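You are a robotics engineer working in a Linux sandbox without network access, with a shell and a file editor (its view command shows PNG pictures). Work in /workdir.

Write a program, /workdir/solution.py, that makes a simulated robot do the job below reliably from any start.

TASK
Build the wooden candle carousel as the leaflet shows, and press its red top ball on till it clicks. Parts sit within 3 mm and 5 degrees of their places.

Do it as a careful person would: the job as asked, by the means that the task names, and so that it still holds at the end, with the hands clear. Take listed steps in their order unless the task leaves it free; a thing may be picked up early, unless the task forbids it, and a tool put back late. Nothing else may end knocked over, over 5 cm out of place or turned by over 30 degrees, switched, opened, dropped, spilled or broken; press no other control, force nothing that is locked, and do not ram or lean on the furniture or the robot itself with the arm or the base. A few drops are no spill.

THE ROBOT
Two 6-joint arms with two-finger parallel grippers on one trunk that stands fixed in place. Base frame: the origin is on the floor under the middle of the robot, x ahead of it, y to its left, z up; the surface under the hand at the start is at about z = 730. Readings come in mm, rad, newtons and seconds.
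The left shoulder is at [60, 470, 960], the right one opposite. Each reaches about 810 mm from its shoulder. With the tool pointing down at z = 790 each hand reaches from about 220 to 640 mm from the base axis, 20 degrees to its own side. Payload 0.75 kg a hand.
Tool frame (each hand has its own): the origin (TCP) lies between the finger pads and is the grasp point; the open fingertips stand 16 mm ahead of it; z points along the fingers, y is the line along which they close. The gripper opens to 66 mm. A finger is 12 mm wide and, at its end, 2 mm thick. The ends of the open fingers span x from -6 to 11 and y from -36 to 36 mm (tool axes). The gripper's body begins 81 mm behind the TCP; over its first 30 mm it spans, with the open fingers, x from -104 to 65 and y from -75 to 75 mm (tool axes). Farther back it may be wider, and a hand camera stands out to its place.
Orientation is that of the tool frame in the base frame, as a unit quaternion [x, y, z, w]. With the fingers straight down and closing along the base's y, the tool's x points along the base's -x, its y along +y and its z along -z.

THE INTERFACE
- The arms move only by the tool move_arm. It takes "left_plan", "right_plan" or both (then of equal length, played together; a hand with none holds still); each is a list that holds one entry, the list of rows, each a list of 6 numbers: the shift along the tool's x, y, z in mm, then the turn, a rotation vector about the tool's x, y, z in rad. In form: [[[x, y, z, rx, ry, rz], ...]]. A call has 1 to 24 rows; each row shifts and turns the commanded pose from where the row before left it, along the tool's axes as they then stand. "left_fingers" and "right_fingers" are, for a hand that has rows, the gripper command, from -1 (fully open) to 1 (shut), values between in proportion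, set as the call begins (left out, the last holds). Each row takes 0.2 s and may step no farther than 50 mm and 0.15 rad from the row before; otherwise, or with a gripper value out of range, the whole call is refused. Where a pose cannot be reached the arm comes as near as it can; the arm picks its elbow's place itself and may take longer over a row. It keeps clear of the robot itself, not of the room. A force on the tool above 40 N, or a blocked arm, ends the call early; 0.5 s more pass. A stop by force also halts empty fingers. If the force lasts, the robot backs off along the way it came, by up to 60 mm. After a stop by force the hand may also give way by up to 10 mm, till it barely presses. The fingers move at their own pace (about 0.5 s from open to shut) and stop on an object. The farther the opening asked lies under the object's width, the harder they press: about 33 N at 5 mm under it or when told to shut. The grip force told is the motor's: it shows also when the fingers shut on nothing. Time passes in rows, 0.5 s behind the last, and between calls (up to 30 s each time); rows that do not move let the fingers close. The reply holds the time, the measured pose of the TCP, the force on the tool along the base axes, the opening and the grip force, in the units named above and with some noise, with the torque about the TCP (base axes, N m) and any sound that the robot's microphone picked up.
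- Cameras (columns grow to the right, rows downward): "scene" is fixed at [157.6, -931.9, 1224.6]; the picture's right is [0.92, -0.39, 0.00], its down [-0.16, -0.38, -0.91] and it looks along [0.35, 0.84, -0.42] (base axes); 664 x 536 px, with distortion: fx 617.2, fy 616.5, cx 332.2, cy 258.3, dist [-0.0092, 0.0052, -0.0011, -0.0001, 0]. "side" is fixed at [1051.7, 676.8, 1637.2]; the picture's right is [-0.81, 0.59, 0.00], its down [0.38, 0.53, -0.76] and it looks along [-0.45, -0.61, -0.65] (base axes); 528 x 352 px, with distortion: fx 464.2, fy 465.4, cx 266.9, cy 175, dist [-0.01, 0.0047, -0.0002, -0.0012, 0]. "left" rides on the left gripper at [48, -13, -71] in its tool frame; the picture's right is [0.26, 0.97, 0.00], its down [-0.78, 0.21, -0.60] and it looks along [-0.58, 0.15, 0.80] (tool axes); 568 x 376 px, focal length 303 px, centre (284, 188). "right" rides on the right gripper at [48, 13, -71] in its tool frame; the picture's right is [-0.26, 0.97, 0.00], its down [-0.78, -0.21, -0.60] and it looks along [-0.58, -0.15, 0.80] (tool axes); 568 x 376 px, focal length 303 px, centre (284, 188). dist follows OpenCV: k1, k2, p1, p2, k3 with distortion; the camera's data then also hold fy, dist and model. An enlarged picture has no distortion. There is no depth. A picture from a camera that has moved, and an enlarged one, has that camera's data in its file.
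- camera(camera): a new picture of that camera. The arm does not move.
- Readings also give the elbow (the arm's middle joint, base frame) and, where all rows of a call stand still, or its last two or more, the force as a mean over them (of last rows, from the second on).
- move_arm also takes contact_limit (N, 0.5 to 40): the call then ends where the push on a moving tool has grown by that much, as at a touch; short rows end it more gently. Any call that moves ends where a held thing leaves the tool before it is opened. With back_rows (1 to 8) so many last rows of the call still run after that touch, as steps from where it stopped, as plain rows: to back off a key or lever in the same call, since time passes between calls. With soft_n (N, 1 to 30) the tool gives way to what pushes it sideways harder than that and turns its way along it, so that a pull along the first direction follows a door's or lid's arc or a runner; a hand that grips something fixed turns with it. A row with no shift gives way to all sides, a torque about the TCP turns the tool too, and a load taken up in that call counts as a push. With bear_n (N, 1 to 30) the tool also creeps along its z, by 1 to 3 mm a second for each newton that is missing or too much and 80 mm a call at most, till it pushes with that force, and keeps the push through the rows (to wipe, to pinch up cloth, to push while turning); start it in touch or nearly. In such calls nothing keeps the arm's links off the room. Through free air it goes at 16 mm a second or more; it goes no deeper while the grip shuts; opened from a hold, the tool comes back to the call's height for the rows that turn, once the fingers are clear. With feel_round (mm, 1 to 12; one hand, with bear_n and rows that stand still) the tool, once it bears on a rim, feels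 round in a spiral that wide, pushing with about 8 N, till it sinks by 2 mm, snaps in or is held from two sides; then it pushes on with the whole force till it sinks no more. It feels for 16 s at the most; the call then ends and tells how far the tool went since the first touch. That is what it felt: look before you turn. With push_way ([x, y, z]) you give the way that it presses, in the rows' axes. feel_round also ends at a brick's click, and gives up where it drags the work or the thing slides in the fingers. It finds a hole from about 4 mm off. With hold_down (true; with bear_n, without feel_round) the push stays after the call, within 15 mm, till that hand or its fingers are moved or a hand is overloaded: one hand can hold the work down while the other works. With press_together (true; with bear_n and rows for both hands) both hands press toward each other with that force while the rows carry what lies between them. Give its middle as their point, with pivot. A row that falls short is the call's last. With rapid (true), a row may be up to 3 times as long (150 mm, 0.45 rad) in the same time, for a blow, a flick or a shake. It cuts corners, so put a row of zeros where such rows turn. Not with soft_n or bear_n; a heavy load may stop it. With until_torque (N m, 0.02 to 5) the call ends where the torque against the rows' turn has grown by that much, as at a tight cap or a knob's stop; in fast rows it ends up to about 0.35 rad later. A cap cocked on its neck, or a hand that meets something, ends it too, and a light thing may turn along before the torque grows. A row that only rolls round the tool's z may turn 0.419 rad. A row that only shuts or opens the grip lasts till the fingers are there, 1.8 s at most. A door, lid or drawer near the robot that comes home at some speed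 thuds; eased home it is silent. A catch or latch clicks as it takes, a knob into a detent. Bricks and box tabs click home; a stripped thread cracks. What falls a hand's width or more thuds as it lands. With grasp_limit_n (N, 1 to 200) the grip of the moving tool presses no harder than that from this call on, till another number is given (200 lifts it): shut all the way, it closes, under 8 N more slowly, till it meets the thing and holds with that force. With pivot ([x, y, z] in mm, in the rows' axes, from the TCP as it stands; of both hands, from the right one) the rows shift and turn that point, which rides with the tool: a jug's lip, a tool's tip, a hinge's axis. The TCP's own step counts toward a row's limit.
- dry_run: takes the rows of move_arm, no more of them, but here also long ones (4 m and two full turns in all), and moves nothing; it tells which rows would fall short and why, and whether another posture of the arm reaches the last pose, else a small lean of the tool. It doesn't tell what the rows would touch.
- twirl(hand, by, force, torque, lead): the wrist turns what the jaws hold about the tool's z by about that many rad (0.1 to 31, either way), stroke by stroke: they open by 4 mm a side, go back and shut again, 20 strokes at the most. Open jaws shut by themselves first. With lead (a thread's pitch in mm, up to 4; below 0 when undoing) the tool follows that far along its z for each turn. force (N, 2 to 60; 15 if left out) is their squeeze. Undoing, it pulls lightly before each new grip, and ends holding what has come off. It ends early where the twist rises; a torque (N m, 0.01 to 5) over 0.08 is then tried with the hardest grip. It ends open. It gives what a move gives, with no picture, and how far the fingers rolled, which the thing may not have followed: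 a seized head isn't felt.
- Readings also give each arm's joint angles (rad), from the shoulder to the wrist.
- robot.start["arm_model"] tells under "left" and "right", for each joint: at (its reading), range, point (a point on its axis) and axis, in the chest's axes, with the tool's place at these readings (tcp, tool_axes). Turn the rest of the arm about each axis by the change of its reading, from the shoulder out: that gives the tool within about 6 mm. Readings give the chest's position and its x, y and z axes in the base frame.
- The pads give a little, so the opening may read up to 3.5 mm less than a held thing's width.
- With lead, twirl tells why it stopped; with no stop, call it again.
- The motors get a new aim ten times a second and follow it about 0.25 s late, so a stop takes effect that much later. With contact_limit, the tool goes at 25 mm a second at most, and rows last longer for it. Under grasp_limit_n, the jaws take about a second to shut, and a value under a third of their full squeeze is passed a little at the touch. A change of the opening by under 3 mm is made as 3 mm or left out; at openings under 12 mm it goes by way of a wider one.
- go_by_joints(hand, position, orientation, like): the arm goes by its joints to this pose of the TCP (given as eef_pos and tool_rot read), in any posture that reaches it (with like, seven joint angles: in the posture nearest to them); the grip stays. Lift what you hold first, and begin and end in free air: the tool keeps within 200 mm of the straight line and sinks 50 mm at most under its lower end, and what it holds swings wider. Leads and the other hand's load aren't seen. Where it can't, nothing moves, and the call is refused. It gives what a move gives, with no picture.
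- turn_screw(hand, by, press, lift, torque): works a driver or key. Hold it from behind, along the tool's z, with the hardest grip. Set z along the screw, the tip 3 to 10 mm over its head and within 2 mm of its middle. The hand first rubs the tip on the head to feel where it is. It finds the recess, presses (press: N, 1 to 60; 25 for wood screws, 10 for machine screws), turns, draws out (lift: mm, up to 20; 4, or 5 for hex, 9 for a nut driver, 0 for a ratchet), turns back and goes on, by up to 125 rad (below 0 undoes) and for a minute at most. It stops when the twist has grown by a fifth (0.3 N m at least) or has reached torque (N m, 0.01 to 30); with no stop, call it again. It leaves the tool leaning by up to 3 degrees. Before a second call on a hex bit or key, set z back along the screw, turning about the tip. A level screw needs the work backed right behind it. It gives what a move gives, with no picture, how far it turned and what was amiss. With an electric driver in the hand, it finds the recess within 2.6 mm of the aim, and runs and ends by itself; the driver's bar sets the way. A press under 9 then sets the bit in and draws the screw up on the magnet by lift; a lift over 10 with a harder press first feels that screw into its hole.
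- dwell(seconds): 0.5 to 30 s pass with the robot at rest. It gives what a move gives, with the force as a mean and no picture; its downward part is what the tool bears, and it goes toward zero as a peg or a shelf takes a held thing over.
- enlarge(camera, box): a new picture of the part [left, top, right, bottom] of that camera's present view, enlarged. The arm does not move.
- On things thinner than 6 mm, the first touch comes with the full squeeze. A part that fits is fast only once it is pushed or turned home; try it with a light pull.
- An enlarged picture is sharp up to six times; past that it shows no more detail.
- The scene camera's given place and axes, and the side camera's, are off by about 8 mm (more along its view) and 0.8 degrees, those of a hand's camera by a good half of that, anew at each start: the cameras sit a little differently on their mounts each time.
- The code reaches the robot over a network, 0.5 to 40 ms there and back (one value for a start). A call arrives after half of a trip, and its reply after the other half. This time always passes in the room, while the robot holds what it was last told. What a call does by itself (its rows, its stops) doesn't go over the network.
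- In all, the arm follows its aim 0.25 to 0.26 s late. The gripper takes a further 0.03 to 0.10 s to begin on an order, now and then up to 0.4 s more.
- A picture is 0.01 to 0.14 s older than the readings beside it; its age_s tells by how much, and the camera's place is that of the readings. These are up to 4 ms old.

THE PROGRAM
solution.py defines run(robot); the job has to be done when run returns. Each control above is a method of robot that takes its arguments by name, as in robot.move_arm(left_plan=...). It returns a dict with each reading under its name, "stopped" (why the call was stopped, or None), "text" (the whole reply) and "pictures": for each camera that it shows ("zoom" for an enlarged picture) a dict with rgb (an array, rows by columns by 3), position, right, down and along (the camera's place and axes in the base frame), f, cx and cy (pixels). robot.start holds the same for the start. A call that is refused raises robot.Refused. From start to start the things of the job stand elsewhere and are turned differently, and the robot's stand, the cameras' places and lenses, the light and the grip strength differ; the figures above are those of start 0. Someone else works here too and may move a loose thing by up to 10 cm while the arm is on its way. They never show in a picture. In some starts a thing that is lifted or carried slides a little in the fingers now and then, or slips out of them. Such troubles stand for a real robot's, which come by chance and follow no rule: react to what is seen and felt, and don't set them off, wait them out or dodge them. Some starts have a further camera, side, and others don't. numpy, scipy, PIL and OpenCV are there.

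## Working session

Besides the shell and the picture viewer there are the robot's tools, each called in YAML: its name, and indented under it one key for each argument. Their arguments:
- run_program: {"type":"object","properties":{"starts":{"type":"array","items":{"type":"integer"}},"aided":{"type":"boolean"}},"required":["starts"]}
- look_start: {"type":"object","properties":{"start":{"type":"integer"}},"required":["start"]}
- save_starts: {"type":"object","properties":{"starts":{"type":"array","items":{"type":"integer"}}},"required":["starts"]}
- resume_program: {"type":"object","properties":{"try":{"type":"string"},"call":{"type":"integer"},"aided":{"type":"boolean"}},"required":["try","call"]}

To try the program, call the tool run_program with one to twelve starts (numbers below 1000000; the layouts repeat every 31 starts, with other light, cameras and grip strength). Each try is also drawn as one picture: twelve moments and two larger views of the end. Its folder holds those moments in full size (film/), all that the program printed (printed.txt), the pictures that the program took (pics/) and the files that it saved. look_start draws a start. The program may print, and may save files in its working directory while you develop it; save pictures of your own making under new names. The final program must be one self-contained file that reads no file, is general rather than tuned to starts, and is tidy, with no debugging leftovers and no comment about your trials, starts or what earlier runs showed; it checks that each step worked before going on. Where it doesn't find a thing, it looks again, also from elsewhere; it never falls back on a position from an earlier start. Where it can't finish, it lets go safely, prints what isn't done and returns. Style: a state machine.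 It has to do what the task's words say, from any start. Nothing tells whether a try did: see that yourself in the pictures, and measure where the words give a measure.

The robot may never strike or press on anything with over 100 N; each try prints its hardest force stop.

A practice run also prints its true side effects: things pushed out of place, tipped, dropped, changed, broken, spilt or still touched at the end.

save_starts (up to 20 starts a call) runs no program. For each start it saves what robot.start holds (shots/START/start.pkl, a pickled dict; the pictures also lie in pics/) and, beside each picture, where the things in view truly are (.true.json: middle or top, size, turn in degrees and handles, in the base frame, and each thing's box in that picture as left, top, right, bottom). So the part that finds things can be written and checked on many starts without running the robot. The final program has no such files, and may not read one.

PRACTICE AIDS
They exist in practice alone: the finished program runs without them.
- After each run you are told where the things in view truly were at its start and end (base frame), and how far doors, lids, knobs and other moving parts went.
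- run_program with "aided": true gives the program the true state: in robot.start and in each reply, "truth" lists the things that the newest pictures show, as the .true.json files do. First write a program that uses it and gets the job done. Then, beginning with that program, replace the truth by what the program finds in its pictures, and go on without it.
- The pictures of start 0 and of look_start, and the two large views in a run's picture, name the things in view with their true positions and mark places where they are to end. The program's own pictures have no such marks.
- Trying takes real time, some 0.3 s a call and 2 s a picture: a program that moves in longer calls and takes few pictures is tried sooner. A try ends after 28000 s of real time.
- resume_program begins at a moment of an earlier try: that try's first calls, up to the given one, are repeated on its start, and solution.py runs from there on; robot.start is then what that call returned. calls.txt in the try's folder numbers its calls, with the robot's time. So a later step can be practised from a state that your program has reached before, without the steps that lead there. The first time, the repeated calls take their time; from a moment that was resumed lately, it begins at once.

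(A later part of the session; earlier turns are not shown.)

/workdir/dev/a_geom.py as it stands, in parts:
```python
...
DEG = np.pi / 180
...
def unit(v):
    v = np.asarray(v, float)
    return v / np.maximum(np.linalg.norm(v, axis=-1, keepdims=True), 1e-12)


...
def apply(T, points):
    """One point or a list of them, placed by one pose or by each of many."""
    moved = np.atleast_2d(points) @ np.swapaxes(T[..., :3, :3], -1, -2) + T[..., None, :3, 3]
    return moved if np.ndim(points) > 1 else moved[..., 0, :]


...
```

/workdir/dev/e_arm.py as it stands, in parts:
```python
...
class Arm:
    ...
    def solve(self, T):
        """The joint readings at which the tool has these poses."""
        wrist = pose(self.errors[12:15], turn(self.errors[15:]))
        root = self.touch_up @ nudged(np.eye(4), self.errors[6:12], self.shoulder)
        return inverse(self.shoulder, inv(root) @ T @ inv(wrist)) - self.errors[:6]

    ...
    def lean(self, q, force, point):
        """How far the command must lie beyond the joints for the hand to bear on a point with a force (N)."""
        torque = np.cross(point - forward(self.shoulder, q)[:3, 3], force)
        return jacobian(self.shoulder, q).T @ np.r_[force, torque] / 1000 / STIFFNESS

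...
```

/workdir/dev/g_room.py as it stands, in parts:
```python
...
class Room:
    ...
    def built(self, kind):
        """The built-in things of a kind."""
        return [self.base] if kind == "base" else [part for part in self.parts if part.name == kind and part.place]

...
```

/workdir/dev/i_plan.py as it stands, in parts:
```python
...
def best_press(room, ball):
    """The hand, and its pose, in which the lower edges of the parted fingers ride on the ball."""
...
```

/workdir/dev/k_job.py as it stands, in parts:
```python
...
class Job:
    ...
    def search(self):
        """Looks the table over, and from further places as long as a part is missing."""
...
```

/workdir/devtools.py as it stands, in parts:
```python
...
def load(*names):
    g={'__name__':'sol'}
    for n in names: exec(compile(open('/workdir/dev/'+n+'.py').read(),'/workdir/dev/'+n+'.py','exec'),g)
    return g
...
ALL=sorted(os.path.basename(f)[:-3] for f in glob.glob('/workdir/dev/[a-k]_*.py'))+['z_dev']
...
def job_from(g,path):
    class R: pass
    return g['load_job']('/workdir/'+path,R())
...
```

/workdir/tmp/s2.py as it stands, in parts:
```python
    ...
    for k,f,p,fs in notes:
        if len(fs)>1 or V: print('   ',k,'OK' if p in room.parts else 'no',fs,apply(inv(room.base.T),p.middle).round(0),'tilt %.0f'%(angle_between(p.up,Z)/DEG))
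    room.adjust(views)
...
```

run_program:
  starts: [66,62,48,42]

```text
start 66: the program ran to its end; ended at 2112 s after 1789 calls; force stops 0; side effects: none; picture: runs/047_start66/film.png
truly, at the start (base frame, mm): carousel base middle [485.0, -100.0, 744.0], turned -90.0 degrees; carousel turntable middle [672.0, -293.0, 820.0], turned 62.0 degrees; little fir tree middle [510.0, 107.0, 767.0], turned -90.0 degrees; turned post middle [420.0, -272.0, 811.0], turned -90.0 degrees; small red candle middle [355.0, -272.0, 773.0], turned -90.0 degrees; little fir tree middle [304.0, 201.0, 759.0], turned -35.0 degrees; turned post middle [420.0, -352.0, 811.0], turned -90.0 degrees; small red candle middle [355.0, -352.0, 773.0], turned -90.0 degrees; little fir tree middle [570.0, 80.0, 767.0], turned -90.0 degrees; turned post middle [420.0, -432.0, 811.0], turned -90.0 degrees; small red candle middle [355.0, -432.0, 773.0], turned -90.0 degrees; three-armed top frame middle [542.0, -300.0, 751.0], turned -90.0 degrees; vane hub middle [370.0, 80.0, 747.0], turned -90.0 degrees; wooden vane middle [350.0, 210.0, 756.0], turned -90.0 degrees; wooden vane middle [396.0, 210.0, 756.0], turned -90.0 degrees; wooden vane middle [442.0, 210.0, 756.0], turned -90.0 degrees
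truly, at the end (base frame, mm): carousel base middle [486.0, -99.0, 744.0], turned -90.0 degrees; carousel turntable middle [486.0, -100.0, 838.0], turned 148.0 degrees; little fir tree middle [460.0, -99.0, 795.0], turned -136.0 degrees; turned post middle [457.0, -49.0, 820.0], turned 105.0 degrees; small red candle middle [523.0, -164.0, 781.0], turned -121.0 degrees; little fir tree middle [498.0, -123.0, 795.0], turned 16.0 degrees; turned post middle [456.0, -150.0, 821.0], turned -122.0 degrees; small red candle middle [410.0, -99.0, 781.0], turned 100.0 degrees; little fir tree middle [499.0, -78.0, 795.0], turned -165.0 degrees; turned post middle [543.0, -100.0, 820.0], turned -121.0 degrees; small red candle middle [523.0, -34.0, 781.0], turned -117.0 degrees; three-armed top frame middle [500.0, -100.0, 888.0], turned -90.0 degrees; vane hub middle [486.0, -100.0, 911.0], turned 89.0 degrees; wooden vane middle [542.0, -69.0, 920.0], turned 29.0 degrees; wooden vane middle [542.0, -133.0, 920.0], turned -31.0 degrees; wooden vane middle [487.0, -35.0, 920.0], turned 89.0 degrees
The carousel is built, and its top ball has clicked on.

start 62: the program ran to its end; ended at 2158 s after 1891 calls; force stops 0; side effects: none; picture: runs/047_start62/film.png
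truly, at the start (base frame, mm): carousel base middle [535.0, -150.0, 744.0], turned -90.0 degrees; carousel turntable middle [607.0, -468.0, 829.0], turned -90.0 degrees; little fir tree middle [560.0, 57.0, 767.0], turned -90.0 degrees; turned post middle [471.0, -314.0, 811.0], turned -90.0 degrees; small red candle middle [406.0, -314.0, 773.0], turned -90.0 degrees; little fir tree middle [560.0, 2.0, 767.0], turned -90.0 degrees; turned post middle [471.0, -394.0, 811.0], turned -90.0 degrees; small red candle middle [406.0, -394.0, 773.0], turned -90.0 degrees; little fir tree middle [663.0, 241.0, 759.0], turned -114.0 degrees; turned post middle [472.0, -474.0, 811.0], turned -90.0 degrees; small red candle middle [407.0, -474.0, 773.0], turned -90.0 degrees; three-armed top frame middle [593.0, -341.0, 751.0], turned -90.0 degrees; vane hub middle [388.0, 18.0, 747.0], turned 85.0 degrees; wooden vane middle [354.0, 141.0, 738.0], turned -96.0 degrees; wooden vane middle [446.0, 160.0, 756.0], turned -90.0 degrees; wooden vane middle [492.0, 160.0, 756.0], turned -90.0 degrees
truly, at the end (base frame, mm): carousel base middle [536.0, -150.0, 744.0], turned -90.0 degrees; carousel turntable middle [536.0, -150.0, 838.0], turned 29.0 degrees; little fir tree middle [549.0, -128.0, 795.0], turned 103.0 degrees; turned post middle [507.0, -99.0, 820.0], turned 120.0 degrees; small red candle middle [574.0, -85.0, 781.0], turned 112.0 degrees; little fir tree middle [548.0, -173.0, 795.0], turned 0.0 degrees; turned post middle [506.0, -200.0, 820.0], turned -121.0 degrees; small red candle middle [461.0, -149.0, 781.0], turned 80.0 degrees; little fir tree middle [509.0, -149.0, 795.0], turned 130.0 degrees; turned post middle [594.0, -150.0, 821.0], turned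 -89.0 degrees; small red candle middle [573.0, -215.0, 781.0], turned -134.0 degrees; three-armed top frame middle [550.0, -150.0, 888.0], turned -90.0 degrees; vane hub middle [536.0, -150.0, 911.0], turned -152.0 degrees; wooden vane middle [537.0, -86.0, 920.0], turned 88.0 degrees; wooden vane middle [593.0, -120.0, 920.0], turned 28.0 degrees; wooden vane middle [481.0, -116.0, 920.0], turned 148.0 degrees
The carousel is built, and its top ball has clicked on.

start 48: the program ran to its end; ended at 2345 s after 2045 calls; force stops 0; side effects: none; picture: runs/047_start48/film.png
truly, at the start (base frame, mm): carousel base middle [535.0, 0.0, 744.0], turned -90.0 degrees; carousel turntable middle [605.0, -327.0, 829.0], turned -90.0 degrees; little fir tree middle [560.0, 207.0, 767.0], turned -90.0 degrees; turned post middle [470.0, -172.0, 811.0], turned -90.0 degrees; small red candle middle [405.0, -172.0, 773.0], turned -90.0 degrees; little fir tree middle [560.0, 152.0, 767.0], turned -90.0 degrees; turned post middle [470.0, -252.0, 811.0], turned -90.0 degrees; small red candle middle [405.0, -252.0, 773.0], turned -90.0 degrees; little fir tree middle [620.0, 180.0, 767.0], turned -90.0 degrees; turned post middle [470.0, -332.0, 811.0], turned -90.0 degrees; small red candle middle [405.0, -332.0, 773.0], turned -90.0 degrees; three-armed top frame middle [592.0, -200.0, 751.0], turned -90.0 degrees; vane hub middle [364.0, 121.0, 746.0], turned 121.0 degrees; wooden vane middle [400.0, 310.0, 756.0], turned -90.0 degrees; wooden vane middle [446.0, 310.0, 756.0], turned -90.0 degrees; wooden vane middle [492.0, 310.0, 756.0], turned -90.0 degrees
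truly, at the end (base frame, mm): carousel base middle [535.0, 0.0, 744.0], turned -90.0 degrees; carousel turntable middle [535.0, 0.0, 838.0], turned 149.0 degrees; little fir tree middle [548.0, -23.0, 795.0], turned 45.0 degrees; turned post middle [506.0, 50.0, 820.0], turned -180.0 degrees; small red candle middle [572.0, 65.0, 781.0], turned -125.0 degrees; little fir tree middle [548.0, 22.0, 795.0], turned 117.0 degrees; turned post middle [507.0, -51.0, 820.0], turned -136.0 degrees; small red candle middle [573.0, -64.0, 781.0], turned 85.0 degrees; little fir tree middle [509.0, 0.0, 795.0], turned -119.0 degrees; turned post middle [593.0, 0.0, 821.0], turned -139.0 degrees; small red candle middle [460.0, -1.0, 781.0], turned 132.0 degrees; three-armed top frame middle [550.0, -1.0, 888.0], turned -89.0 degrees; vane hub middle [535.0, 0.0, 911.0], turned 149.0 degrees; wooden vane middle [480.0, 33.0, 920.0], turned 149.0 degrees; wooden vane middle [536.0, 64.0, 920.0], turned 89.0 degrees; wooden vane middle [591.0, 31.0, 920.0], turned 29.0 degrees
The carousel is built, and its top ball has clicked on.

start 42: the program ran to its end; ended at 2308 s after 1914 calls; force stops 0; side effects: none; picture: runs/047_start42/film.png
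truly, at the start (base frame, mm): carousel base middle [485.0, 0.0, 744.0], turned -90.0 degrees; carousel turntable middle [674.0, -281.0, 821.0], turned 93.0 degrees; little fir tree middle [304.0, 356.0, 759.0], turned -128.0 degrees; turned post middle [420.0, -172.0, 811.0], turned -90.0 degrees; small red candle middle [355.0, -172.0, 773.0], turned -90.0 degrees; little fir tree middle [304.0, 195.0, 759.0], turned 170.0 degrees; turned post middle [420.0, -252.0, 811.0], turned -90.0 degrees; small red candle middle [355.0, -252.0, 773.0], turned -90.0 degrees; little fir tree middle [614.0, 154.0, 767.0], turned -176.0 degrees; turned post middle [420.0, -332.0, 811.0], turned -90.0 degrees; small red candle middle [355.0, -332.0, 773.0], turned -90.0 degrees; three-armed top frame middle [542.0, -200.0, 751.0], turned -90.0 degrees; vane hub middle [325.0, 134.0, 747.0], turned -12.0 degrees; wooden vane middle [360.0, 309.0, 756.0], turned -91.0 degrees; wooden vane middle [406.0, 308.0, 756.0], turned -91.0 degrees; wooden vane middle [452.0, 308.0, 756.0], turned -91.0 degrees
truly, at the end (base frame, mm): carousel base middle [486.0, 0.0, 744.0], turned -90.0 degrees; carousel turntable middle [486.0, 0.0, 838.0], turned 31.0 degrees; little fir tree middle [500.0, -23.0, 795.0], turned -42.0 degrees; turned post middle [457.0, 50.0, 820.0], turned 149.0 degrees; small red candle middle [524.0, 64.0, 781.0], turned -145.0 degrees; little fir tree middle [460.0, -1.0, 795.0], turned -103.0 degrees; turned post middle [457.0, -50.0, 820.0], turned -120.0 degrees; small red candle middle [524.0, -65.0, 781.0], turned 99.0 degrees; little fir tree middle [499.0, 23.0, 795.0], turned 60.0 degrees; turned post middle [544.0, 0.0, 820.0], turned -120.0 degrees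; small red candle middle [411.0, 0.0, 781.0], turned 55.0 degrees; three-armed top frame middle [500.0, 0.0, 888.0], turned -90.0 degrees; vane hub middle [486.0, 0.0, 911.0], turned -149.0 degrees; wooden vane middle [431.0, -33.0, 920.0], turned -149.0 degrees; wooden vane middle [543.0, -31.0, 920.0], turned -29.0 degrees; wooden vane middle [542.0, 34.0, 920.0], turned 31.0 degrees
The carousel is built, and its top ball has clicked on.
```

```bash
cd /workdir; ./sm 047_start66 047_start62 047_start48 047_start42 | cut -c1-230; for r in runs/047*; do echo $r; grep -h 'SETBACK\|said' $r/log.txt | cut -c1-150; done
```

```text
047_start66
 0-152 257r turntable r-30(0.27) seen4 st5 push3 low0.87 [-0.3 -0.1 0.2 0.1 0.0 -1.0] True
 152-214 101r tree l-45(1.94) seen3 st3 push low0.87 [-0.2 -0.2 0.1 -0.1 0.1 1.2] True
 214-279 90r tree l-60(2.94) seen4 st4 push low0.85 [0.5 0.2 0.1 -0.1 0.0 1.3] True
 279-335 88r tree r-45(3.84) seen3 st2 push low0.88 [-0.6 -0.2 0.1 -0.1 0.0 0.4] True
 335-424 142r post r45(0.6) seen4 st5 push low0.83 [-0.1 -0.3 0.1 -0.1 -0.0 -0.2] True 356:EV turned 3.82 [(0.01806723176793736)]
 424-504 115r post r-15(0.32) seen4 st10 push low0.88 [0.3 -0.4 -0.2 -0.1 -0.1 -0.3] True
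 504-570 104r post r30(0.37) seen4 st4 push low0.88 [0.3 -0.2 0.1 -0.0 0.0 -0.2] True
 570-683 159r frame r-15(2.47) seen7 st19 push low0.89 [-0.0 -0.7 0.1 -0.1 -0.1 0.0] True
 683-778 302r candle r38(9.87) seen4 st8 push low0.87 [-0.5 0.4 -0.1 -0.1 -0.2 0.8] True HO
 778-846 167r candle r30(0.54) seen4 st7 push low0.81 [0.4 0.1 -0.4 0.2 -0.0 0.6] True
 846-919 129r candle r30(0.54) seen4 st7 push low0.89 [0.0 0.4 -0.2 -0.1 -0.1 -0.3] True
 919-1001 137r hub r-30(2.08) seen4 st10 push low0.87 [-0.3 -0.2 0.4 -0.0 -0.0 -0.2] True
 1001-1067 162r vane l-45(2.04) seen4 st4 push low0.83 [-0.0 -0.0 0.9 1.4 3.8 -0.1] True
 1067-1233 441r vane l-45(4.23)@-60.0 vane l-45(4.06)@60.0 vane l-45(4.3)@-60.0 vane l-45(2.24) seen7 st16 push low0.86 [0.1 0.5 0.9 0.6 4.0 0.2] True 1087:EV turned -40.0 [(0.3526670899205933), (19.854972670736558)] 1106:EV turne
 1233-1329 247r vane l38(5.62)@-60.0 vane l38(3.72) seen4 st9 push low0.81 [0.3 0.2 0.8 0.6 3.7 0.3] True 1253:EV turned -60.0 [(-0.16165433440230134), (-0.9287922024971448)]
 1329-1425 250r vane l-38(8.99)@-90.0 vane l-38(5.32) seen4 st9 push2 low0.82 [0.4 0.4 1.0 0.9 3.5 0.3] True 1349:EV turned -90.0 [(-0.4209158486168644), (-28.19093020597507)]
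 1425-1516 191r vane l30(14.46) seen4 st5 push low0.87 [-0.1 0.1 0.9 0.8 3.7 0.3] True HO
 1516-1625 185r vane l30(15.02) seen4 st13 push low0.85 [0.4 0.2 1.1 0.6 3.5 0.0] True HO
 1625-1744 186r ball l105(11.35) seen4 st8 push2 low0.65 [-0.0 0.6 -0.3 0.3 0.6 0.1] True 1644:EV turned 29.08 [(-0.19716956010987946), (-0.6344646536100149)] HO
 1744-1789 77r seen0 st0 1761:said right ['heard: snap']
 total 2112s 3530r
047_start62
 0-154 252r turntable r-15(0.2) seen4 st10 push low0.88 [0.2 -0.1 0.3 -0.1 0.1 0.4] True
 154-211 95r tree r45(1.93) seen3 st3 push low0.83 [-0.3 -0.3 0.1 -0.0 0.1 2.8] True
 211-294 120r tree r-60(3.97) seen5 st11 push low0.82 [0.2 -0.2 0.1 0.0 0.0 -0.6] True
 294-472 290r tree l-15(16.79)@120.0 tree l-15(13.96) tree r45(1.16) seen4 st9 push low0.8 [0.1 -0.4 0.1 -0.1 -0.0 2.1] True 317:EV turned 120.0 [(-0.08082443204001767)] 343:SETBACK the tree had to be laid down
 472-559 134r post r60(0.73) seen4 st5 push low0.84 [0.3 0.3 0.1 0.0 -0.2 -0.1] True 495:EV turned 4.28 [(-0.22764435161802515)]
 559-640 115r post r-15(0.33) seen4 st12 push low0.86 [0.1 0.2 0.1 -0.2 0.2 -0.0] True
 640-708 109r post r30(0.38) seen4 st7 push low0.79 [-0.2 0.1 0.2 -0.1 0.3 0.5] True
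 708-836 153r frame r-15(2.5) seen8 st23 push low0.89 [-0.2 -0.5 0.1 0.0 0.0 0.2] True
 836-920 242r candle r52(14.14) seen4 st7 push low0.93 [-0.1 0.2 -0.3 -0.2 -0.1 0.5] True HO
 920-1001 176r candle r38(0.56) seen4 st11 push low0.88 [0.5 0.3 -0.0 -0.1 0.0 -0.2] True
 1001-1072 129r candle r30(0.54) seen4 st6 push low0.86 [-0.2 -0.3 -0.2 -0.0 0.0 0.3] True
 1072-1161 135r hub r-30(2.07) seen4 st16 push low0.89 [-0.0 0.1 -0.0 -0.1 0.0 0.3] True
 1161-1220 136r vane r-40(6.69) seen4 st4 push low0.85 [0.0 -0.3 0.9 0.7 3.8 0.0] True
 1220-1308 195r vane l30(12.58) seen4 st4 push low0.86 [0.1 0.1 1.0 0.0 3.7 -0.0] True HO
 1308-1404 184r vane l30(13.8) seen4 st6 push low0.84 [-0.0 -0.2 1.0 0.8 3.8 -0.0] True HO
 1404-1514 246r vane l30(16.28)@-60.0 vane l30(14.21) seen4 st5 push low0.82 [0.0 0.2 0.9 0.3 3.7 -0.1] True 1424:EV turned -60.0 [(-0.1392263555246129), (4.2739439251165425)] HO
 1514-1627 231r vane l30(16.59)@-60.0 vane l30(14.49) seen4 st5 push low0.82 [-0.0 0.0 0.9 0.4 3.7 -0.1] True 1534:EV turned -60.0 [(-0.09306118577329706), (6.365143475194027)] HO
 1627-1739 213r vane l38(20.31)@-60.0 vane l38(18.38) seen4 st6 push low0.79 [0.0 0.3 0.9 0.8 3.7 -0.1] True 1646:EV turned -60.0 [(0.10233329956664419), (7.574031208486445)] HO
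 1739-1839 168r ball r-45(1.92) seen4 st6 push low0.45 [0.7 0.2 0.1 1.3 -1.2 0.4] True 1757:EV turned -7.64 [(0.02810463776728757), (2.547189379407902)] 1776:EV turned -2.55 [(0.3373999499457697), (-0.12729757762554553)]
 1839-1891 105r seen0 st0 1860:said right ['heard: snap']
 total 2158s 3428r
047_start48
 0-198 297r turntable r-45(0.54) seen7 st18 push3 low0.84 [-0.0 -0.2 0.2 -0.1 0.1 -0.8] True
 198-280 111r tree l45(1.21) seen4 st10 push low0.81 [-0.0 -0.2 0.1 0.1 0.0 -0.6] True
 280-331 71r tree l-45(2.17) seen3 st4 push low0.85 [0.0 0.4 0.1 -0.0 0.1 0.7] True
 331-435 175r tree l30(4.25)@-120.0 tree l30(4.06)@-120.0 tree l30(1.45) seen3 st5 push low0.64 [-0.5 0.1 0.1 -0.2 -0.1 1.6] True 355:EV turned -60.0 [(58.84550473696986)] 376:EV turned -60.0 [(-1.3525525969697396)]
 435-533 146r post r60(0.99) seen5 st8 push low0.86 [-0.2 0.2 0.1 0.6 -0.2 -1.0] True 454:EV turned 3.46 [(-0.20616038144277185)]
 533-605 108r post r-30(0.36) seen4 st9 push low0.83 [0.2 -0.2 -0.1 0.4 -0.1 -0.3] True
 605-673 103r post r45(0.65) seen4 st7 push low0.82 [0.1 -0.2 0.0 0.1 0.0 -0.1] True
 673-895 280r frame r-30(2.49) frame r-30(4.49) seen9 st32 push low0.91 [0.2 -0.0 0.3 -0.1 -0.0 0.2] True 684:said right ['stopped in row 5 (right hand): the held thing left the to 684:SETBACK the right arm stopped: stopped in row
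 895-961 178r candle l-60(1.98) seen4 st5 push low0.95 [0.1 -0.6 -0.3 0.0 -0.1 0.4] True
 961-1020 156r candle r45(0.74) seen4 st7 push low0.9 [-0.3 0.7 -0.1 1.0 0.2 -0.4] True
 1020-1105 155r candle r38(0.53) seen5 st13 push low0.84 [0.2 -0.2 -0.2 0.1 0.1 1.4] True
 1105-1174 113r hub l-45(1.26) seen4 st7 push low0.87 [0.1 0.1 0.3 0.0 0.0 0.1] True
 1174-1257 185r vane l-45(1.73) seen4 st13 push low0.86 [0.1 0.1 0.9 0.2 3.8 -0.2] True
 1257-1360 192r vane l-45(2.17) seen7 st15 push low0.8 [0.1 0.4 0.9 0.5 3.7 -0.0] True
 1360-1444 189r vane l-45(3.94)@-60.0 vane l-45(1.84) seen4 st4 push low0.84 [0.2 0.2 0.8 -0.1 4.1 -0.1] True 1380:EV turned -60.0 [(-0.952097727480602), (1.7921725903896903)]
 1444-1548 227r vane l-38(4.04)@-60.0 vane l-38(1.95) seen5 st11 push2 low0.85 [0.0 0.3 0.6 0.2 4.1 0.4] True 1462:EV turned -60.0 [(-0.3479285267900853), (7.4664099241048625)]
 1548-1632 198r vane l-45(8.07)@30.0 vane l-45(5.4) seen4 st9 push low0.7 [-0.3 0.1 0.9 1.4 3.5 0.3] True 1565:EV turned 30.0 [(-0.011030767803941103), (-24.560154300064106)]
 1632-1737 195r vane l160(25.08) seen4 st13 push2 low0.82 [0.0 0.2 0.7 1.4 3.7 0.3] True HO
 1737-1813 143r ball l-45(1.79) seen4 st4 push low0.68 [0.3 -0.4 -0.2 -1.7 0.2 -0.2] True 1754:EV turned 22.93 [(0.12812558404368654), (-0.7861259833686329)]
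 1813-2045 384r seen0 st0 1839:SETBACK the ball does not click 1923:said right ['stopped in row 3 (right hand): the held thing left the to 1923:SETBACK the right arm stopped: stopped in row 3 (right hand): the held 2012:said right
 total 2345s 3606r
047_start42
 0-251 576r turntable r-30(0.25) seen4 st15 push3 low0.89 [-0.1 0.1 0.3 0.1 0.0 -0.4] True 77:missing ['vane'] 117:missing ['vane']
 251-307 87r tree l30(1.14) seen3 st3 push low0.78 [-0.1 -0.3 0.1 -0.0 0.0 1.5] True
 307-383 102r tree l45(1.72) seen4 st8 push low0.86 [-0.2 -0.3 0.2 -0.1 0.1 2.1] True
 383-531 248r tree r-45(2.7) tree l-75(7.11)@-120.0 tree l-75(4.1) seen3 st3 push low0.78 [0.2 -0.4 0.1 -0.1 -0.0 -0.6] True 394:said right ['stopped in row 4 (right hand): the held thing left the to 394:SETBACK the right arm stop
 531-638 175r post r60(0.74) seen5 st11 push low0.87 [0.1 0.3 0.0 0.0 -0.2 -0.4] True 552:EV turned -11.84 [(0.21627285993669967)]
 638-714 132r post r-15(0.31) seen4 st6 push3 low0.87 [0.1 0.3 0.1 0.1 -0.2 -0.1] True
 714-780 107r post r45(0.53) seen4 st5 push low0.85 [0.3 0.1 0.1 0.0 -0.4 0.4] True
 780-896 158r frame r-30(2.62) seen7 st15 push3 low0.89 [-0.1 -0.0 0.1 -0.1 0.1 0.1] True
 896-980 229r candle l-52(0.94) seen5 st9 push low0.95 [0.4 0.4 -0.3 -0.0 -0.1 0.1] True
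 980-1068 195r candle r38(0.57) seen5 st12 push low0.92 [-0.3 0.1 -0.0 0.2 -0.1 -0.2] True
 1068-1139 154r candle r30(0.53) seen4 st7 push low0.91 [0.4 -0.2 -0.1 -0.2 -0.2 0.2] True
 1139-1254 186r hub l-30(1.07) seen6 st16 push3,6 low0.86 [-0.1 0.1 0.1 -0.0 0.0 -0.0] True
 1254-1329 203r vane l-45(1.75) seen4 st10 push low0.86 [-0.1 0.2 0.8 0.5 2.8 1.5] True
 1329-1394 173r vane l-45(1.8) seen4 st5 push low0.82 [0.1 0.5 1.1 1.0 3.6 1.0] True
 1394-1487 176r vane l-45(2.11) seen5 st13 push low0.84 [0.6 -0.0 0.7 1.3 4.3 0.9] True
 1487-1570 200r vane l-45(3.91)@60.0 vane l-45(1.82) seen4 st4 push low0.84 [0.1 0.2 0.9 1.0 3.9 0.8] True 1507:EV turned 60.0 [(-0.1538875324309645), (-2.565787848502984)]
 1570-1659 153r vane l-38(3.61) seen4 st12 push low0.81 [0.4 0.0 0.6 1.1 4.2 0.8] True
 1659-1771 220r vane l-15(6.61)@-120.0 vane l-15(5.9)@-60.0 vane l-15(3.87) seen4 st5 push low0.74 [0.4 0.5 0.6 0.1 3.8 0.9] True 1679:EV turned -60.0 [(-0.09164786202319647), (-4.390711063332649)] 1698:EV turned -60.0 [(0.1564408
 1771-1863 132r ball l-60(2.98) seen4 st7 push2 low0.68 [-0.7 -0.0 -0.3 -0.5 -0.6 -1.0] True 1793:EV turned 5.31 [(-0.03884250942035844), (-0.34487962662992167)]
 1863-1914 100r seen0 st0 1880:said right ['heard: snap']
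 total 2308s 3706r
runs/047_start42
[394 526s 786r] said right ['stopped in row 4 (right hand): the held thing left the tool; the commanded pose is now the measured one']
[394 526s 786r] SETBACK the right arm stopped: stopped in row 4 (right hand): the held thing left the tool; the commanded pose is now the measured one
[1880 2241s 3649r] said right ['heard: snap']
runs/047_start48
[684 712s 1027r] said right ['stopped in row 5 (right hand): the held thing left the tool; the commanded pose is now the measured one']
[684 712s 1027r] SETBACK the right arm stopped: stopped in row 5 (right hand): the held thing left the tool; the commanded pose is now the measured on
[1839 2034s 3298r] SETBACK the ball does not click
[1923 2152s 3428r] said right ['stopped in row 3 (right hand): the held thing left the tool; the commanded pose is now the measured one']
[1923 2152s 3428r] SETBACK the right arm stopped: stopped in row 3 (right hand): the held thing left the tool; the commanded pose is now the measured 
[2012 2280s 3557r] said right ['heard: snap']
runs/047_start62
[343 405s 586r] SETBACK the tree had to be laid down
[1860 2103s 3381r] said right ['heard: snap']
runs/047_start66
[1761 2071s 3494r] said right ['heard: snap']
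```

View /workdir/runs/047_start66/film.png

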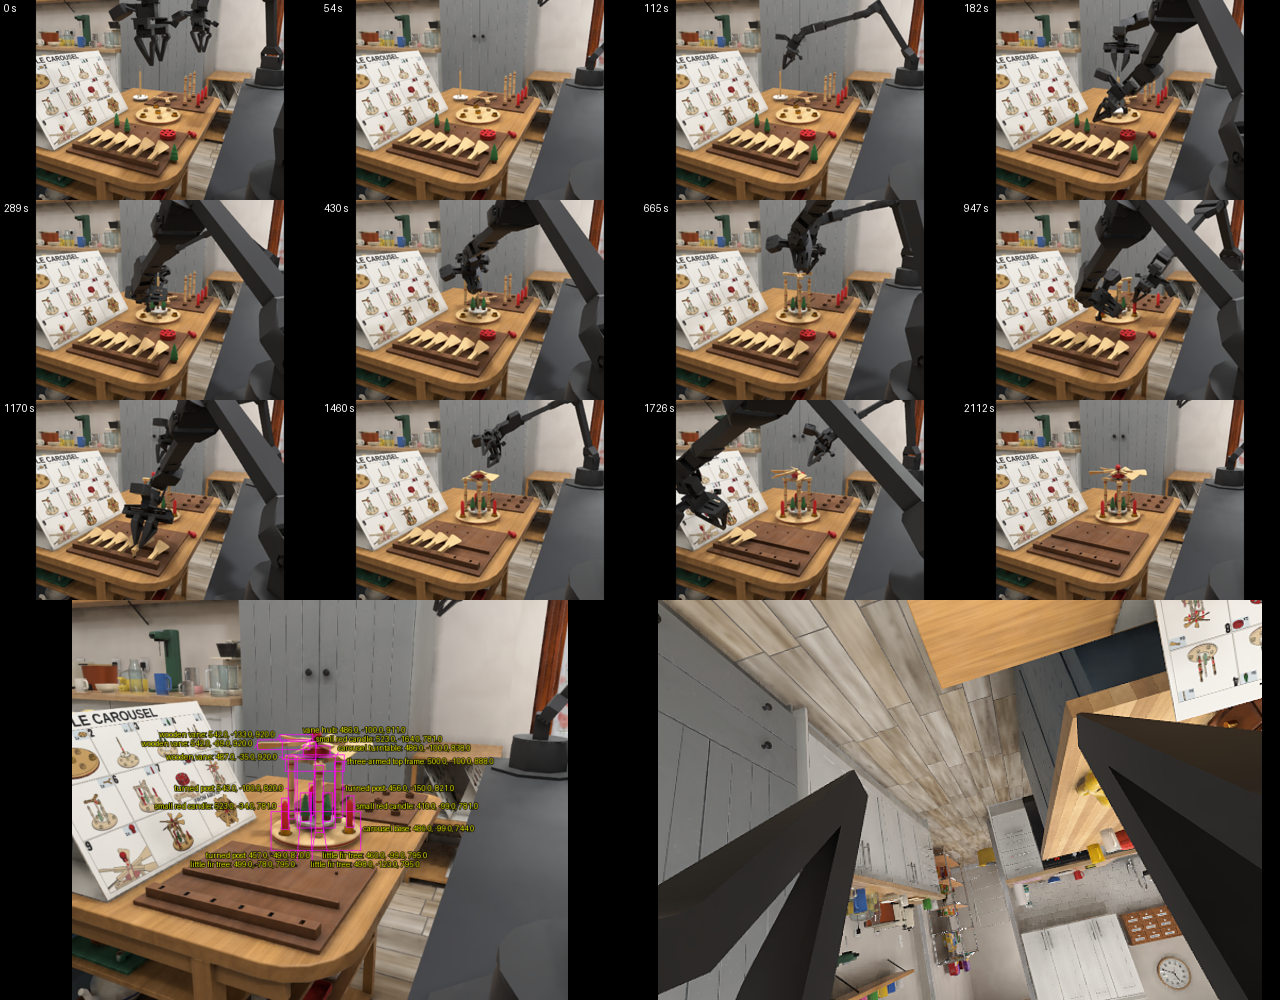

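```bash
cd /workdir; V='crept\|  step\|review\|locate' ./lg 047_start48 1775 100; for r in 66 62 42; do grep 'press\|snap' runs/047_start$r/log.txt | cut -c1-120; done
```

```text
1779 look ball 0.85 sc0.92/215 le0.75/279 le0.76/378 ri0.97/116 ri0.94/334 low 0.81/1090 frame sd [0.34 0.4 0.12]
1779   seen [-0.5 -2.9 0.0 -0.2 -0.1 -1.4] 2.9 23.98 host tilt 0.35
1790 look ball 0.77 sc0.86/210 le0.62/283 le0.67/383 ri0.97/116 ri0.92/315 low 0.77/321 hub sd [0.33 0.39 0.13]
1790   seen [0.1 -0.0 -0.0 -0.4 0.1 -0.2] 0.08 9.31 host tilt 0.35
1798 look ball 0.76 le0.68/238 le0.71/306 ri0.90/84 ri0.87/243 low 0.79/617 vane sd [0.4 0.46 0.33]
1798   seen [0.8 -0.5 -0.0 -0.8 -0.7 -0.3] 0.94 3.81 host tilt 0.34
1805 look ball 0.73 le0.60/213 le0.69/273 ri0.89/76 ri0.87/219 low 0.81/719 vane sd [0.39 0.46 0.32]
1805   seen [0.3 -0.1 -0.0 -0.9 -0.6 -0.3] 0.36 -0.3 host tilt 0.17
1813 look ball 0.82 sc0.86/274 le0.77/192 le0.73/336 ri0.90/116 ri0.90/331 low 0.83/314 hub sd [0.3 0.39 0.12]
1813 built [0.3 -0.4 -0.2 -1.7 0.2 -0.2] True
1813 ===== choose
1813 ===== press
1813 press plan 2.6
1823 look ball 0.90 sc0.81/282 si0.92/204 ri0.92/104 ri0.98/199 low 0.75/407 hub sd [0.28 0.35 0.2]
1830 press 3 [0.9 -0.9 0.0 -0.1 -0.3 0.4]
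1832 press 7 [1.5 -1.3 0.2 -0.3 -0.8 0.4]
1834 press 11 [1.7 -2.0 0.3 -0.5 -1.0 0.4]
1836 press 15 [1.9 -2.8 0.5 -1.1 -0.6 0.5]
1838 press 19 [3.3 -5.9 -0.3 -2.8 -1.2 0.8]
1839 SETBACK the ball does not click
1839 ===== recover
1841 ===== search
1846 follow base 0.84 [0.0 0.0 0.0 0.0 0.0 0.0]
1848 follow stand tray 0.91 [0.0 0.0 0.0 0.0 -0.0 -0.0]
1850 follow rack tray 1.02 [0.0 -0.0 -0.0 -0.0 -0.0 0.0]
1901 missing []
1901 ===== choose
1901 ===== press
1901 press plan 2.65
1909 look ball 0.88 sc0.84/287 si0.88/200 ri0.86/88 ri0.98/165 low 0.75/404 hub sd [0.28 0.38 0.21]
1913 press 3 [1.1 0.1 3.3 -0.3 -0.0 -0.1]
1915 press 7 [0.6 -0.6 1.1 -0.8 0.5 -0.2]
1917 press 11 [0.8 -0.5 4.9 -1.0 0.6 -0.4]
1919 press 15 [0.3 -0.7 0.3 -1.4 0.8 -0.5]
1921 press 19 [-0.6 -0.6 0.4 -1.2 1.0 -0.8]
1923 said right ['stopped in row 3 (right hand): the held thing left the tool; the commanded pose is now the measured one']
1923 SETBACK the right arm stopped: stopped in row 3 (right hand): the held thing left the tool; the commanded pose is now the measured one
1923 ===== recover
1925 ===== search
1930 follow base 0.86 [0.0 -0.0 -0.0 0.0 0.0 0.0]
1932 follow stand tray 0.92 [0.0 0.0 0.0 0.0 -0.0 -0.0]
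1934 follow rack tray 1.02 [0.0 -0.0 0.0 0.0 -0.0 0.0]
1986 missing []
1986 ===== choose
1986 ===== press
1986 press plan 2.6
1994 look ball 0.89 sc0.88/286 si0.85/208 ri0.91/88 ri0.96/186 low 0.74/404 hub sd [0.29 0.35 0.22]
2001 press 3 [0.2 -1.3 2.1 -0.1 0.5 -0.5]
2003 press 7 [1.0 -1.8 1.3 -0.6 0.0 -0.4]
2005 press 11 [1.8 -2.8 1.4 -1.1 -0.8 -0.3]
2007 press 15 [2.3 -3.2 1.5 -1.0 -1.4 -0.4]
2009 press 19 [2.7 -4.0 1.2 -1.6 -2.1 -0.1]
2011 press 23 [2.6 -5.0 1.5 -2.0 -2.7 0.0]
2012 said right ['heard: snap']
2013 press 27 [2.3 -7.4 0.3 -2.7 -3.3 0.2]
2014 ===== choose
2014 ===== inspect
2043 ===== choose
2043 ===== finish
2045 end base [541.4 11.8 730.0] tilt 0.0 head 0.0
2045 end turntable [-0.1 -0.2 18.0] tilt 0.0 head -61.3
2045 end post [-29.3 50.1 18.4] tilt 0.3 head -89.9
2045 end post [-29.2 -50.6 18.4] tilt 0.1 head -45.2
2045 end post [58.1 -0.2 18.6] tilt 0.4 head -46.0
2045 end vane [-15.6 9.3 190.8] tilt 4.0 head 149.1
2045 end vane [-0.2 17.9 190.7] tilt 3.8 head 89.2
2045 end vane [15.1 9.0 190.9] tilt 4.0 head 29.1
2045 end vane [-15.9 -8.7 190.8] tilt 3.8 head -151.0
2045 end vane [15.5 -9.0 191.0] tilt 3.7 head -30.8
2045 end tree [12.9 22.1 35.9] tilt 0.3 head -152.0
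2045 end tree [12.1 -22.7 35.7] tilt 0.2 head 134.3
2045 end tree [-26.4 0.5 35.7] tilt 0.1 head -29.8
2045 end candle [37.2 64.8 15.7] tilt 0.2 head -34.6
2045 end candle [37.4 -65.0 15.4] tilt 0.4 head 174.6
2045 end candle [-75.3 0.2 15.5] tilt 0.1 head -143.6
2045 end ball [-0.1 0.5 190.0] tilt 1.1 head 89.2
2045 end vane [-0.5 -18.1 190.8] tilt 3.7 head -90.8
2045 end hub [-0.6 -0.1 171.8] tilt 0.5 head 29.3
2045 end frame [-0.2 -0.3 152.8] tilt 0.1 head 0.3
[1744 2043s 3453r] ===== press
[1744 2043s 3453r] press plan 2.16
[1756 2063s 3473r] press 3 [0.0, -0.9, 2.4, -0.2, 0.1, 0.1]
[1758 2066s 3481r] press 7 [-0.6, -1.1, 1.8, -0.2, 0.3, 0.1]
[1760 2069s 3489r] press 11 [-0.6, -1.1, 2.0, -0.0, 0.5, 0.3]
[1761 2071s 3494r] said right ['heard: snap']
[1762 2072s 3497r] press 15 [-1.8, -1.8, 1.1, -0.1, 1.0, 0.2]
[1839 2070s 3323r] ===== press
[1839 2070s 3323r] press plan 2.23
[1849 2086s 3338r] press 3 [-0.6, -0.2, 0.6, 0.2, 0.3, -0.0]
[1851 2089s 3346r] press 7 [-0.6, -0.4, 0.5, 0.5, 0.6, -0.2]
[1853 2092s 3354r] press 11 [-1.0, -0.8, 0.2, 0.7, 1.0, -0.5]
[1855 2095s 3361r] press 15 [-2.5, -0.4, 0.4, 1.1, 1.4, -0.5]
[1857 2098s 3369r] press 19 [-4.0, -0.1, -0.0, 1.6, 1.8, -0.6]
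[1859 2101s 3377r] press 23 [-5.7, 0.1, 0.2, 2.3, 2.7, -0.8]
[1860 2103s 3381r] said right ['heard: snap']
[1861 2104s 3384r] press 27 [-7.7, 0.2, -0.9, 2.5, 3.6, -0.9]
[1863 2210s 3607r] ===== press
[1863 2210s 3607r] press plan 2.55
[1877 2236s 3633r] press 3 [0.2, 0.4, 1.9, -0.1, 0.1, 0.1]
[1879 2239s 3642r] press 7 [1.0, -0.9, 1.3, -0.7, -0.3, 0.3]
[1880 2241s 3649r] said right ['heard: snap']
[1881 2242s 3652r] press 11 [1.0, -1.5, 0.7, -0.9, -0.3, 0.5]
```

```bash
cd /workdir; for r in runs/03[4-9]* runs/04*; do [ -f $r/log.txt ] && grep -q 'press 3' $r/log.txt && { echo -n "${r:5} "; grep -A1 'heard: snap' $r/log.txt | grep press | sed 's/^\[[^]]*\]//' | tr '\n' ' '; grep -c '===== press' $r/log.txt; }; done; sed -n '1998,2014p' runs/047_start48/calls.txt | cut -c1-250; ls runs/047_start48 | grep -v 'pkl\|jpg'
```

```text
034_start36  press 19 [-2.0, -7.8, -1.2, -8.7, -8.2, 8.8] 1
034_start50  press 15 [-5.8, -8.8, -1.5, -8.1, -4.6, 4.4] 3
037_start32  press 11 [-1.2, -2.3, -0.2, 0.7, 0.9, -0.4] 1
037_start40  press 7 [-0.8, -1.1, -0.3, -0.3, 0.3, 0.5] 1
037_start44  press 11 [0.8, 0.4, -0.4, -0.7, 1.0, -0.4] 1
037_start45  press 23 [1.9, -2.7, 0.1, 0.6, -1.8, -0.0] 1
038_start10  press 11 [0.7, -1.0, 0.2, 0.2, 0.4, -0.0] 1
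038_start16  press 19 [1.5, -1.6, -0.5, -0.1, -0.7, -0.1] 2
038_start6  press 15 [0.4, 0.4, -1.0, -0.4, 0.3, -0.2] 1
044_start1  press 7 [0.7, 0.3, -0.6, 0.5, 0.3, -0.8] 1
044_start13  press 15 [-0.3, -0.0, 0.4, -0.9, 0.2, -0.1] 1
044_start69  press 15 [0.3, 0.4, -0.7, -0.2, -0.2, 0.1] 1
047_start42  press 11 [1.0, -1.5, 0.7, -0.9, -0.3, 0.5] 1
047_start48  press 27 [2.3, -7.4, 0.3, -2.7, -3.3, 0.2] 3
047_start62  press 27 [-7.7, 0.2, -0.9, 2.5, 3.6, -0.9] 1
047_start66  press 15 [-1.8, -1.8, 1.1, -0.1, 1.0, 0.2] 1
1998 2259.0 s move_arm
1999 2259.7 s move_arm
2000 2261.7 s move_arm
2001 2262.8 s move_arm
2002 2264.7 s move_arm
2003 2265.8 s move_arm
2004 2267.7 s move_arm
2005 2268.8 s move_arm
2006 2270.8 s move_arm
2007 2271.9 s move_arm
2008 2273.8 s move_arm
2009 2274.9 s move_arm
2010 2276.8 s move_arm
2011 2277.9 s move_arm
2012 2279.8 s move_arm
2013 2281.0 s move_arm
2014 2282.8 s move_arm
calls.txt
film
film.png
log.txt
moves.txt
pics
printed.txt
sight.txt
solution.py
```

```bash
cd /workdir; cat > tmp/q14.py <<'EOF'
from devtools import *
import re
g=load(*ALL);globals().update({k:v for k,v in g.items() if k[0]!='_' and k not in('load','sheet','draw')})
for f in sorted(glob.glob('runs/03[78]*/ck*_press.pkl')+glob.glob('runs/04*/ck*_press.pkl')):
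    job=job_from(g,f);room=job.room;call=int(f[-14:-10])
    arm,rest=best_press(room,room.built('ball')[0]);q=arm.solve(rest)
    L=[l for l in open(os.path.dirname(f)+'/log.txt') if re.search(r'\] press \d',l) and call<int(l[1:].split()[0])<call+45]
    m=np.array(eval(L[-1][L[-1].index(' [',5):]));z=unit(rest[:3,2]*[1,1,0]);y=np.cross(Z,z)
    rad=unit((rest[:3,3]-arm.shoulder)*[1,1,0])
    print(f[5:16],arm.hand[0],'az rel %.0f'%(np.arctan2(np.cross(rad,z)[2],rad@z)/DEG),'tilt %.0f'%(np.arccos(-rest[2,2])/DEG),q.round(2),L[-1].split('press')[1].split()[0],'along %.1f across %.1f z %.1f'%(m[:3]@z,m[:3]@y,m[2]),'roll %.1f pitch %.1f'%(m[3:]@z,m[3:]@y),(arm.lean(q,-20*Z,apply(room.built('ball')[0].T,31*Z))*1000).round())
EOF
./py tmp/q14.py
```

```text
037_start32 r az rel 19 tilt 68 [0.54 0.18 2.16 2.11 0.58 0.69] 11 along -2.6 across -0.1 z -0.2 roll 1.1 pitch -0.2 [  0.  40.  26. -20. -14.   2.]
037_start40 r az rel -40 tilt 68 [ 0.95  0.47  1.69 -1.46  0.87 -1.02] 7 along -0.8 across -1.1 z -0.3 roll -0.3 pitch 0.3 [ 0. 45. 25. 39. -7. -8.]
037_start44 r az rel -48 tilt 68 [ 1.15  0.52  1.59 -1.41  1.02 -1.09] 11 along 0.8 across 0.4 z -0.4 roll -0.7 pitch 1.0 [ 0. 45. 24. 49. -8.  0.]
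037_start45 r az rel -47 tilt 68 [ 1.05  0.74  1.18 -1.21  1.02 -1.43] 23 along 1.9 across -2.7 z 0.1 roll 0.6 pitch -1.8 [  0.  53.  27.  44.  -1. -19.]
038_start10 r az rel -45 tilt 68 [ 1.03  0.59  1.45 -1.39  0.97 -1.15] 11 along 0.7 across -1.0 z 0.2 roll 0.2 pitch 0.4 [  0.  50.  27.  43.  -5. -18.]
038_start16 r az rel -48 tilt 68 [ 1.15  0.52  1.59 -1.39  1.   -1.12] 31 along -0.3 across -0.0 z 1.2 roll 1.0 pitch 0.6 [ 0. 45. 24. 49. -7. -1.]
038_start16 r az rel -48 tilt 68 [ 1.15  0.52  1.59 -1.39  1.   -1.12] 19 along 1.5 across -1.6 z -0.5 roll -0.1 pitch -0.7 [ 0. 45. 24. 49. -8. -1.]
038_start6/ r az rel -48 tilt 68 [ 1.12  0.52  1.56 -1.4   1.05 -1.2 ] 15 along 0.4 across 0.4 z -1.0 roll -0.4 pitch 0.3 [ 0. 44. 24. 44. -6. -3.]
044_start1/ r az rel 20 tilt 68 [0.54 0.19 2.15 2.11 0.57 0.7 ] 7 along 0.6 across -0.5 z -0.6 roll 0.5 pitch -0.3 [  0.  42.  27. -19. -14.  10.]
044_start13 r az rel -48 tilt 68 [ 1.14  0.53  1.56 -1.4   1.02 -1.1 ] 15 along -0.3 across -0.0 z 0.4 roll -0.9 pitch 0.2 [ 0. 47. 25. 50. -7. -9.]
044_start69 r az rel 18 tilt 68 [0.57 0.36 1.86 1.96 0.52 0.91] 15 along 0.5 across -0.1 z -0.7 roll -0.3 pitch 0.1 [  0.  46.  28. -24. -11.  -3.]
047_start42 r az rel -47 tilt 68 [ 1.07  0.72  1.22 -1.25  1.   -1.31] 11 along 1.0 across -1.5 z 0.7 roll -0.9 pitch -0.3 [ 0. 52. 27. 48. -2. -9.]
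047_start48 r az rel -45 tilt 68 [ 1.    0.82  1.02 -1.23  0.94 -1.49] 19 along 3.3 across -5.9 z -0.3 roll -2.8 pitch -1.2 [  0.  55.  29.  47.   0. -10.]
047_start48 r az rel -45 tilt 68 [ 1.    0.82  1.02 -1.22  0.94 -1.5 ] 19 along -0.6 across -0.6 z 0.4 roll -1.2 pitch 1.0 [  0.  55.  29.  47.   0. -10.]
047_start48 r az rel -45 tilt 68 [ 1.    0.82  1.03 -1.23  0.94 -1.49] 27 along 2.3 across -7.4 z 0.3 roll -2.7 pitch -3.3 [  0.  55.  29.  47.   0. -10.]
047_start62 r az rel 27 tilt 68 [0.39 0.41 1.78 1.77 0.63 1.04] 27 along -3.7 across 6.8 z -0.9 roll 4.4 pitch -0.4 [  0.  46.  27. -28.  -9.   3.]
047_start66 r az rel 19 tilt 68 [0.58 0.37 1.85 1.89 0.53 0.94] 15 along -2.5 across 0.7 z 1.1 roll 0.8 pitch 0.6 [  0.  45.  27. -21. -10.   4.]
```

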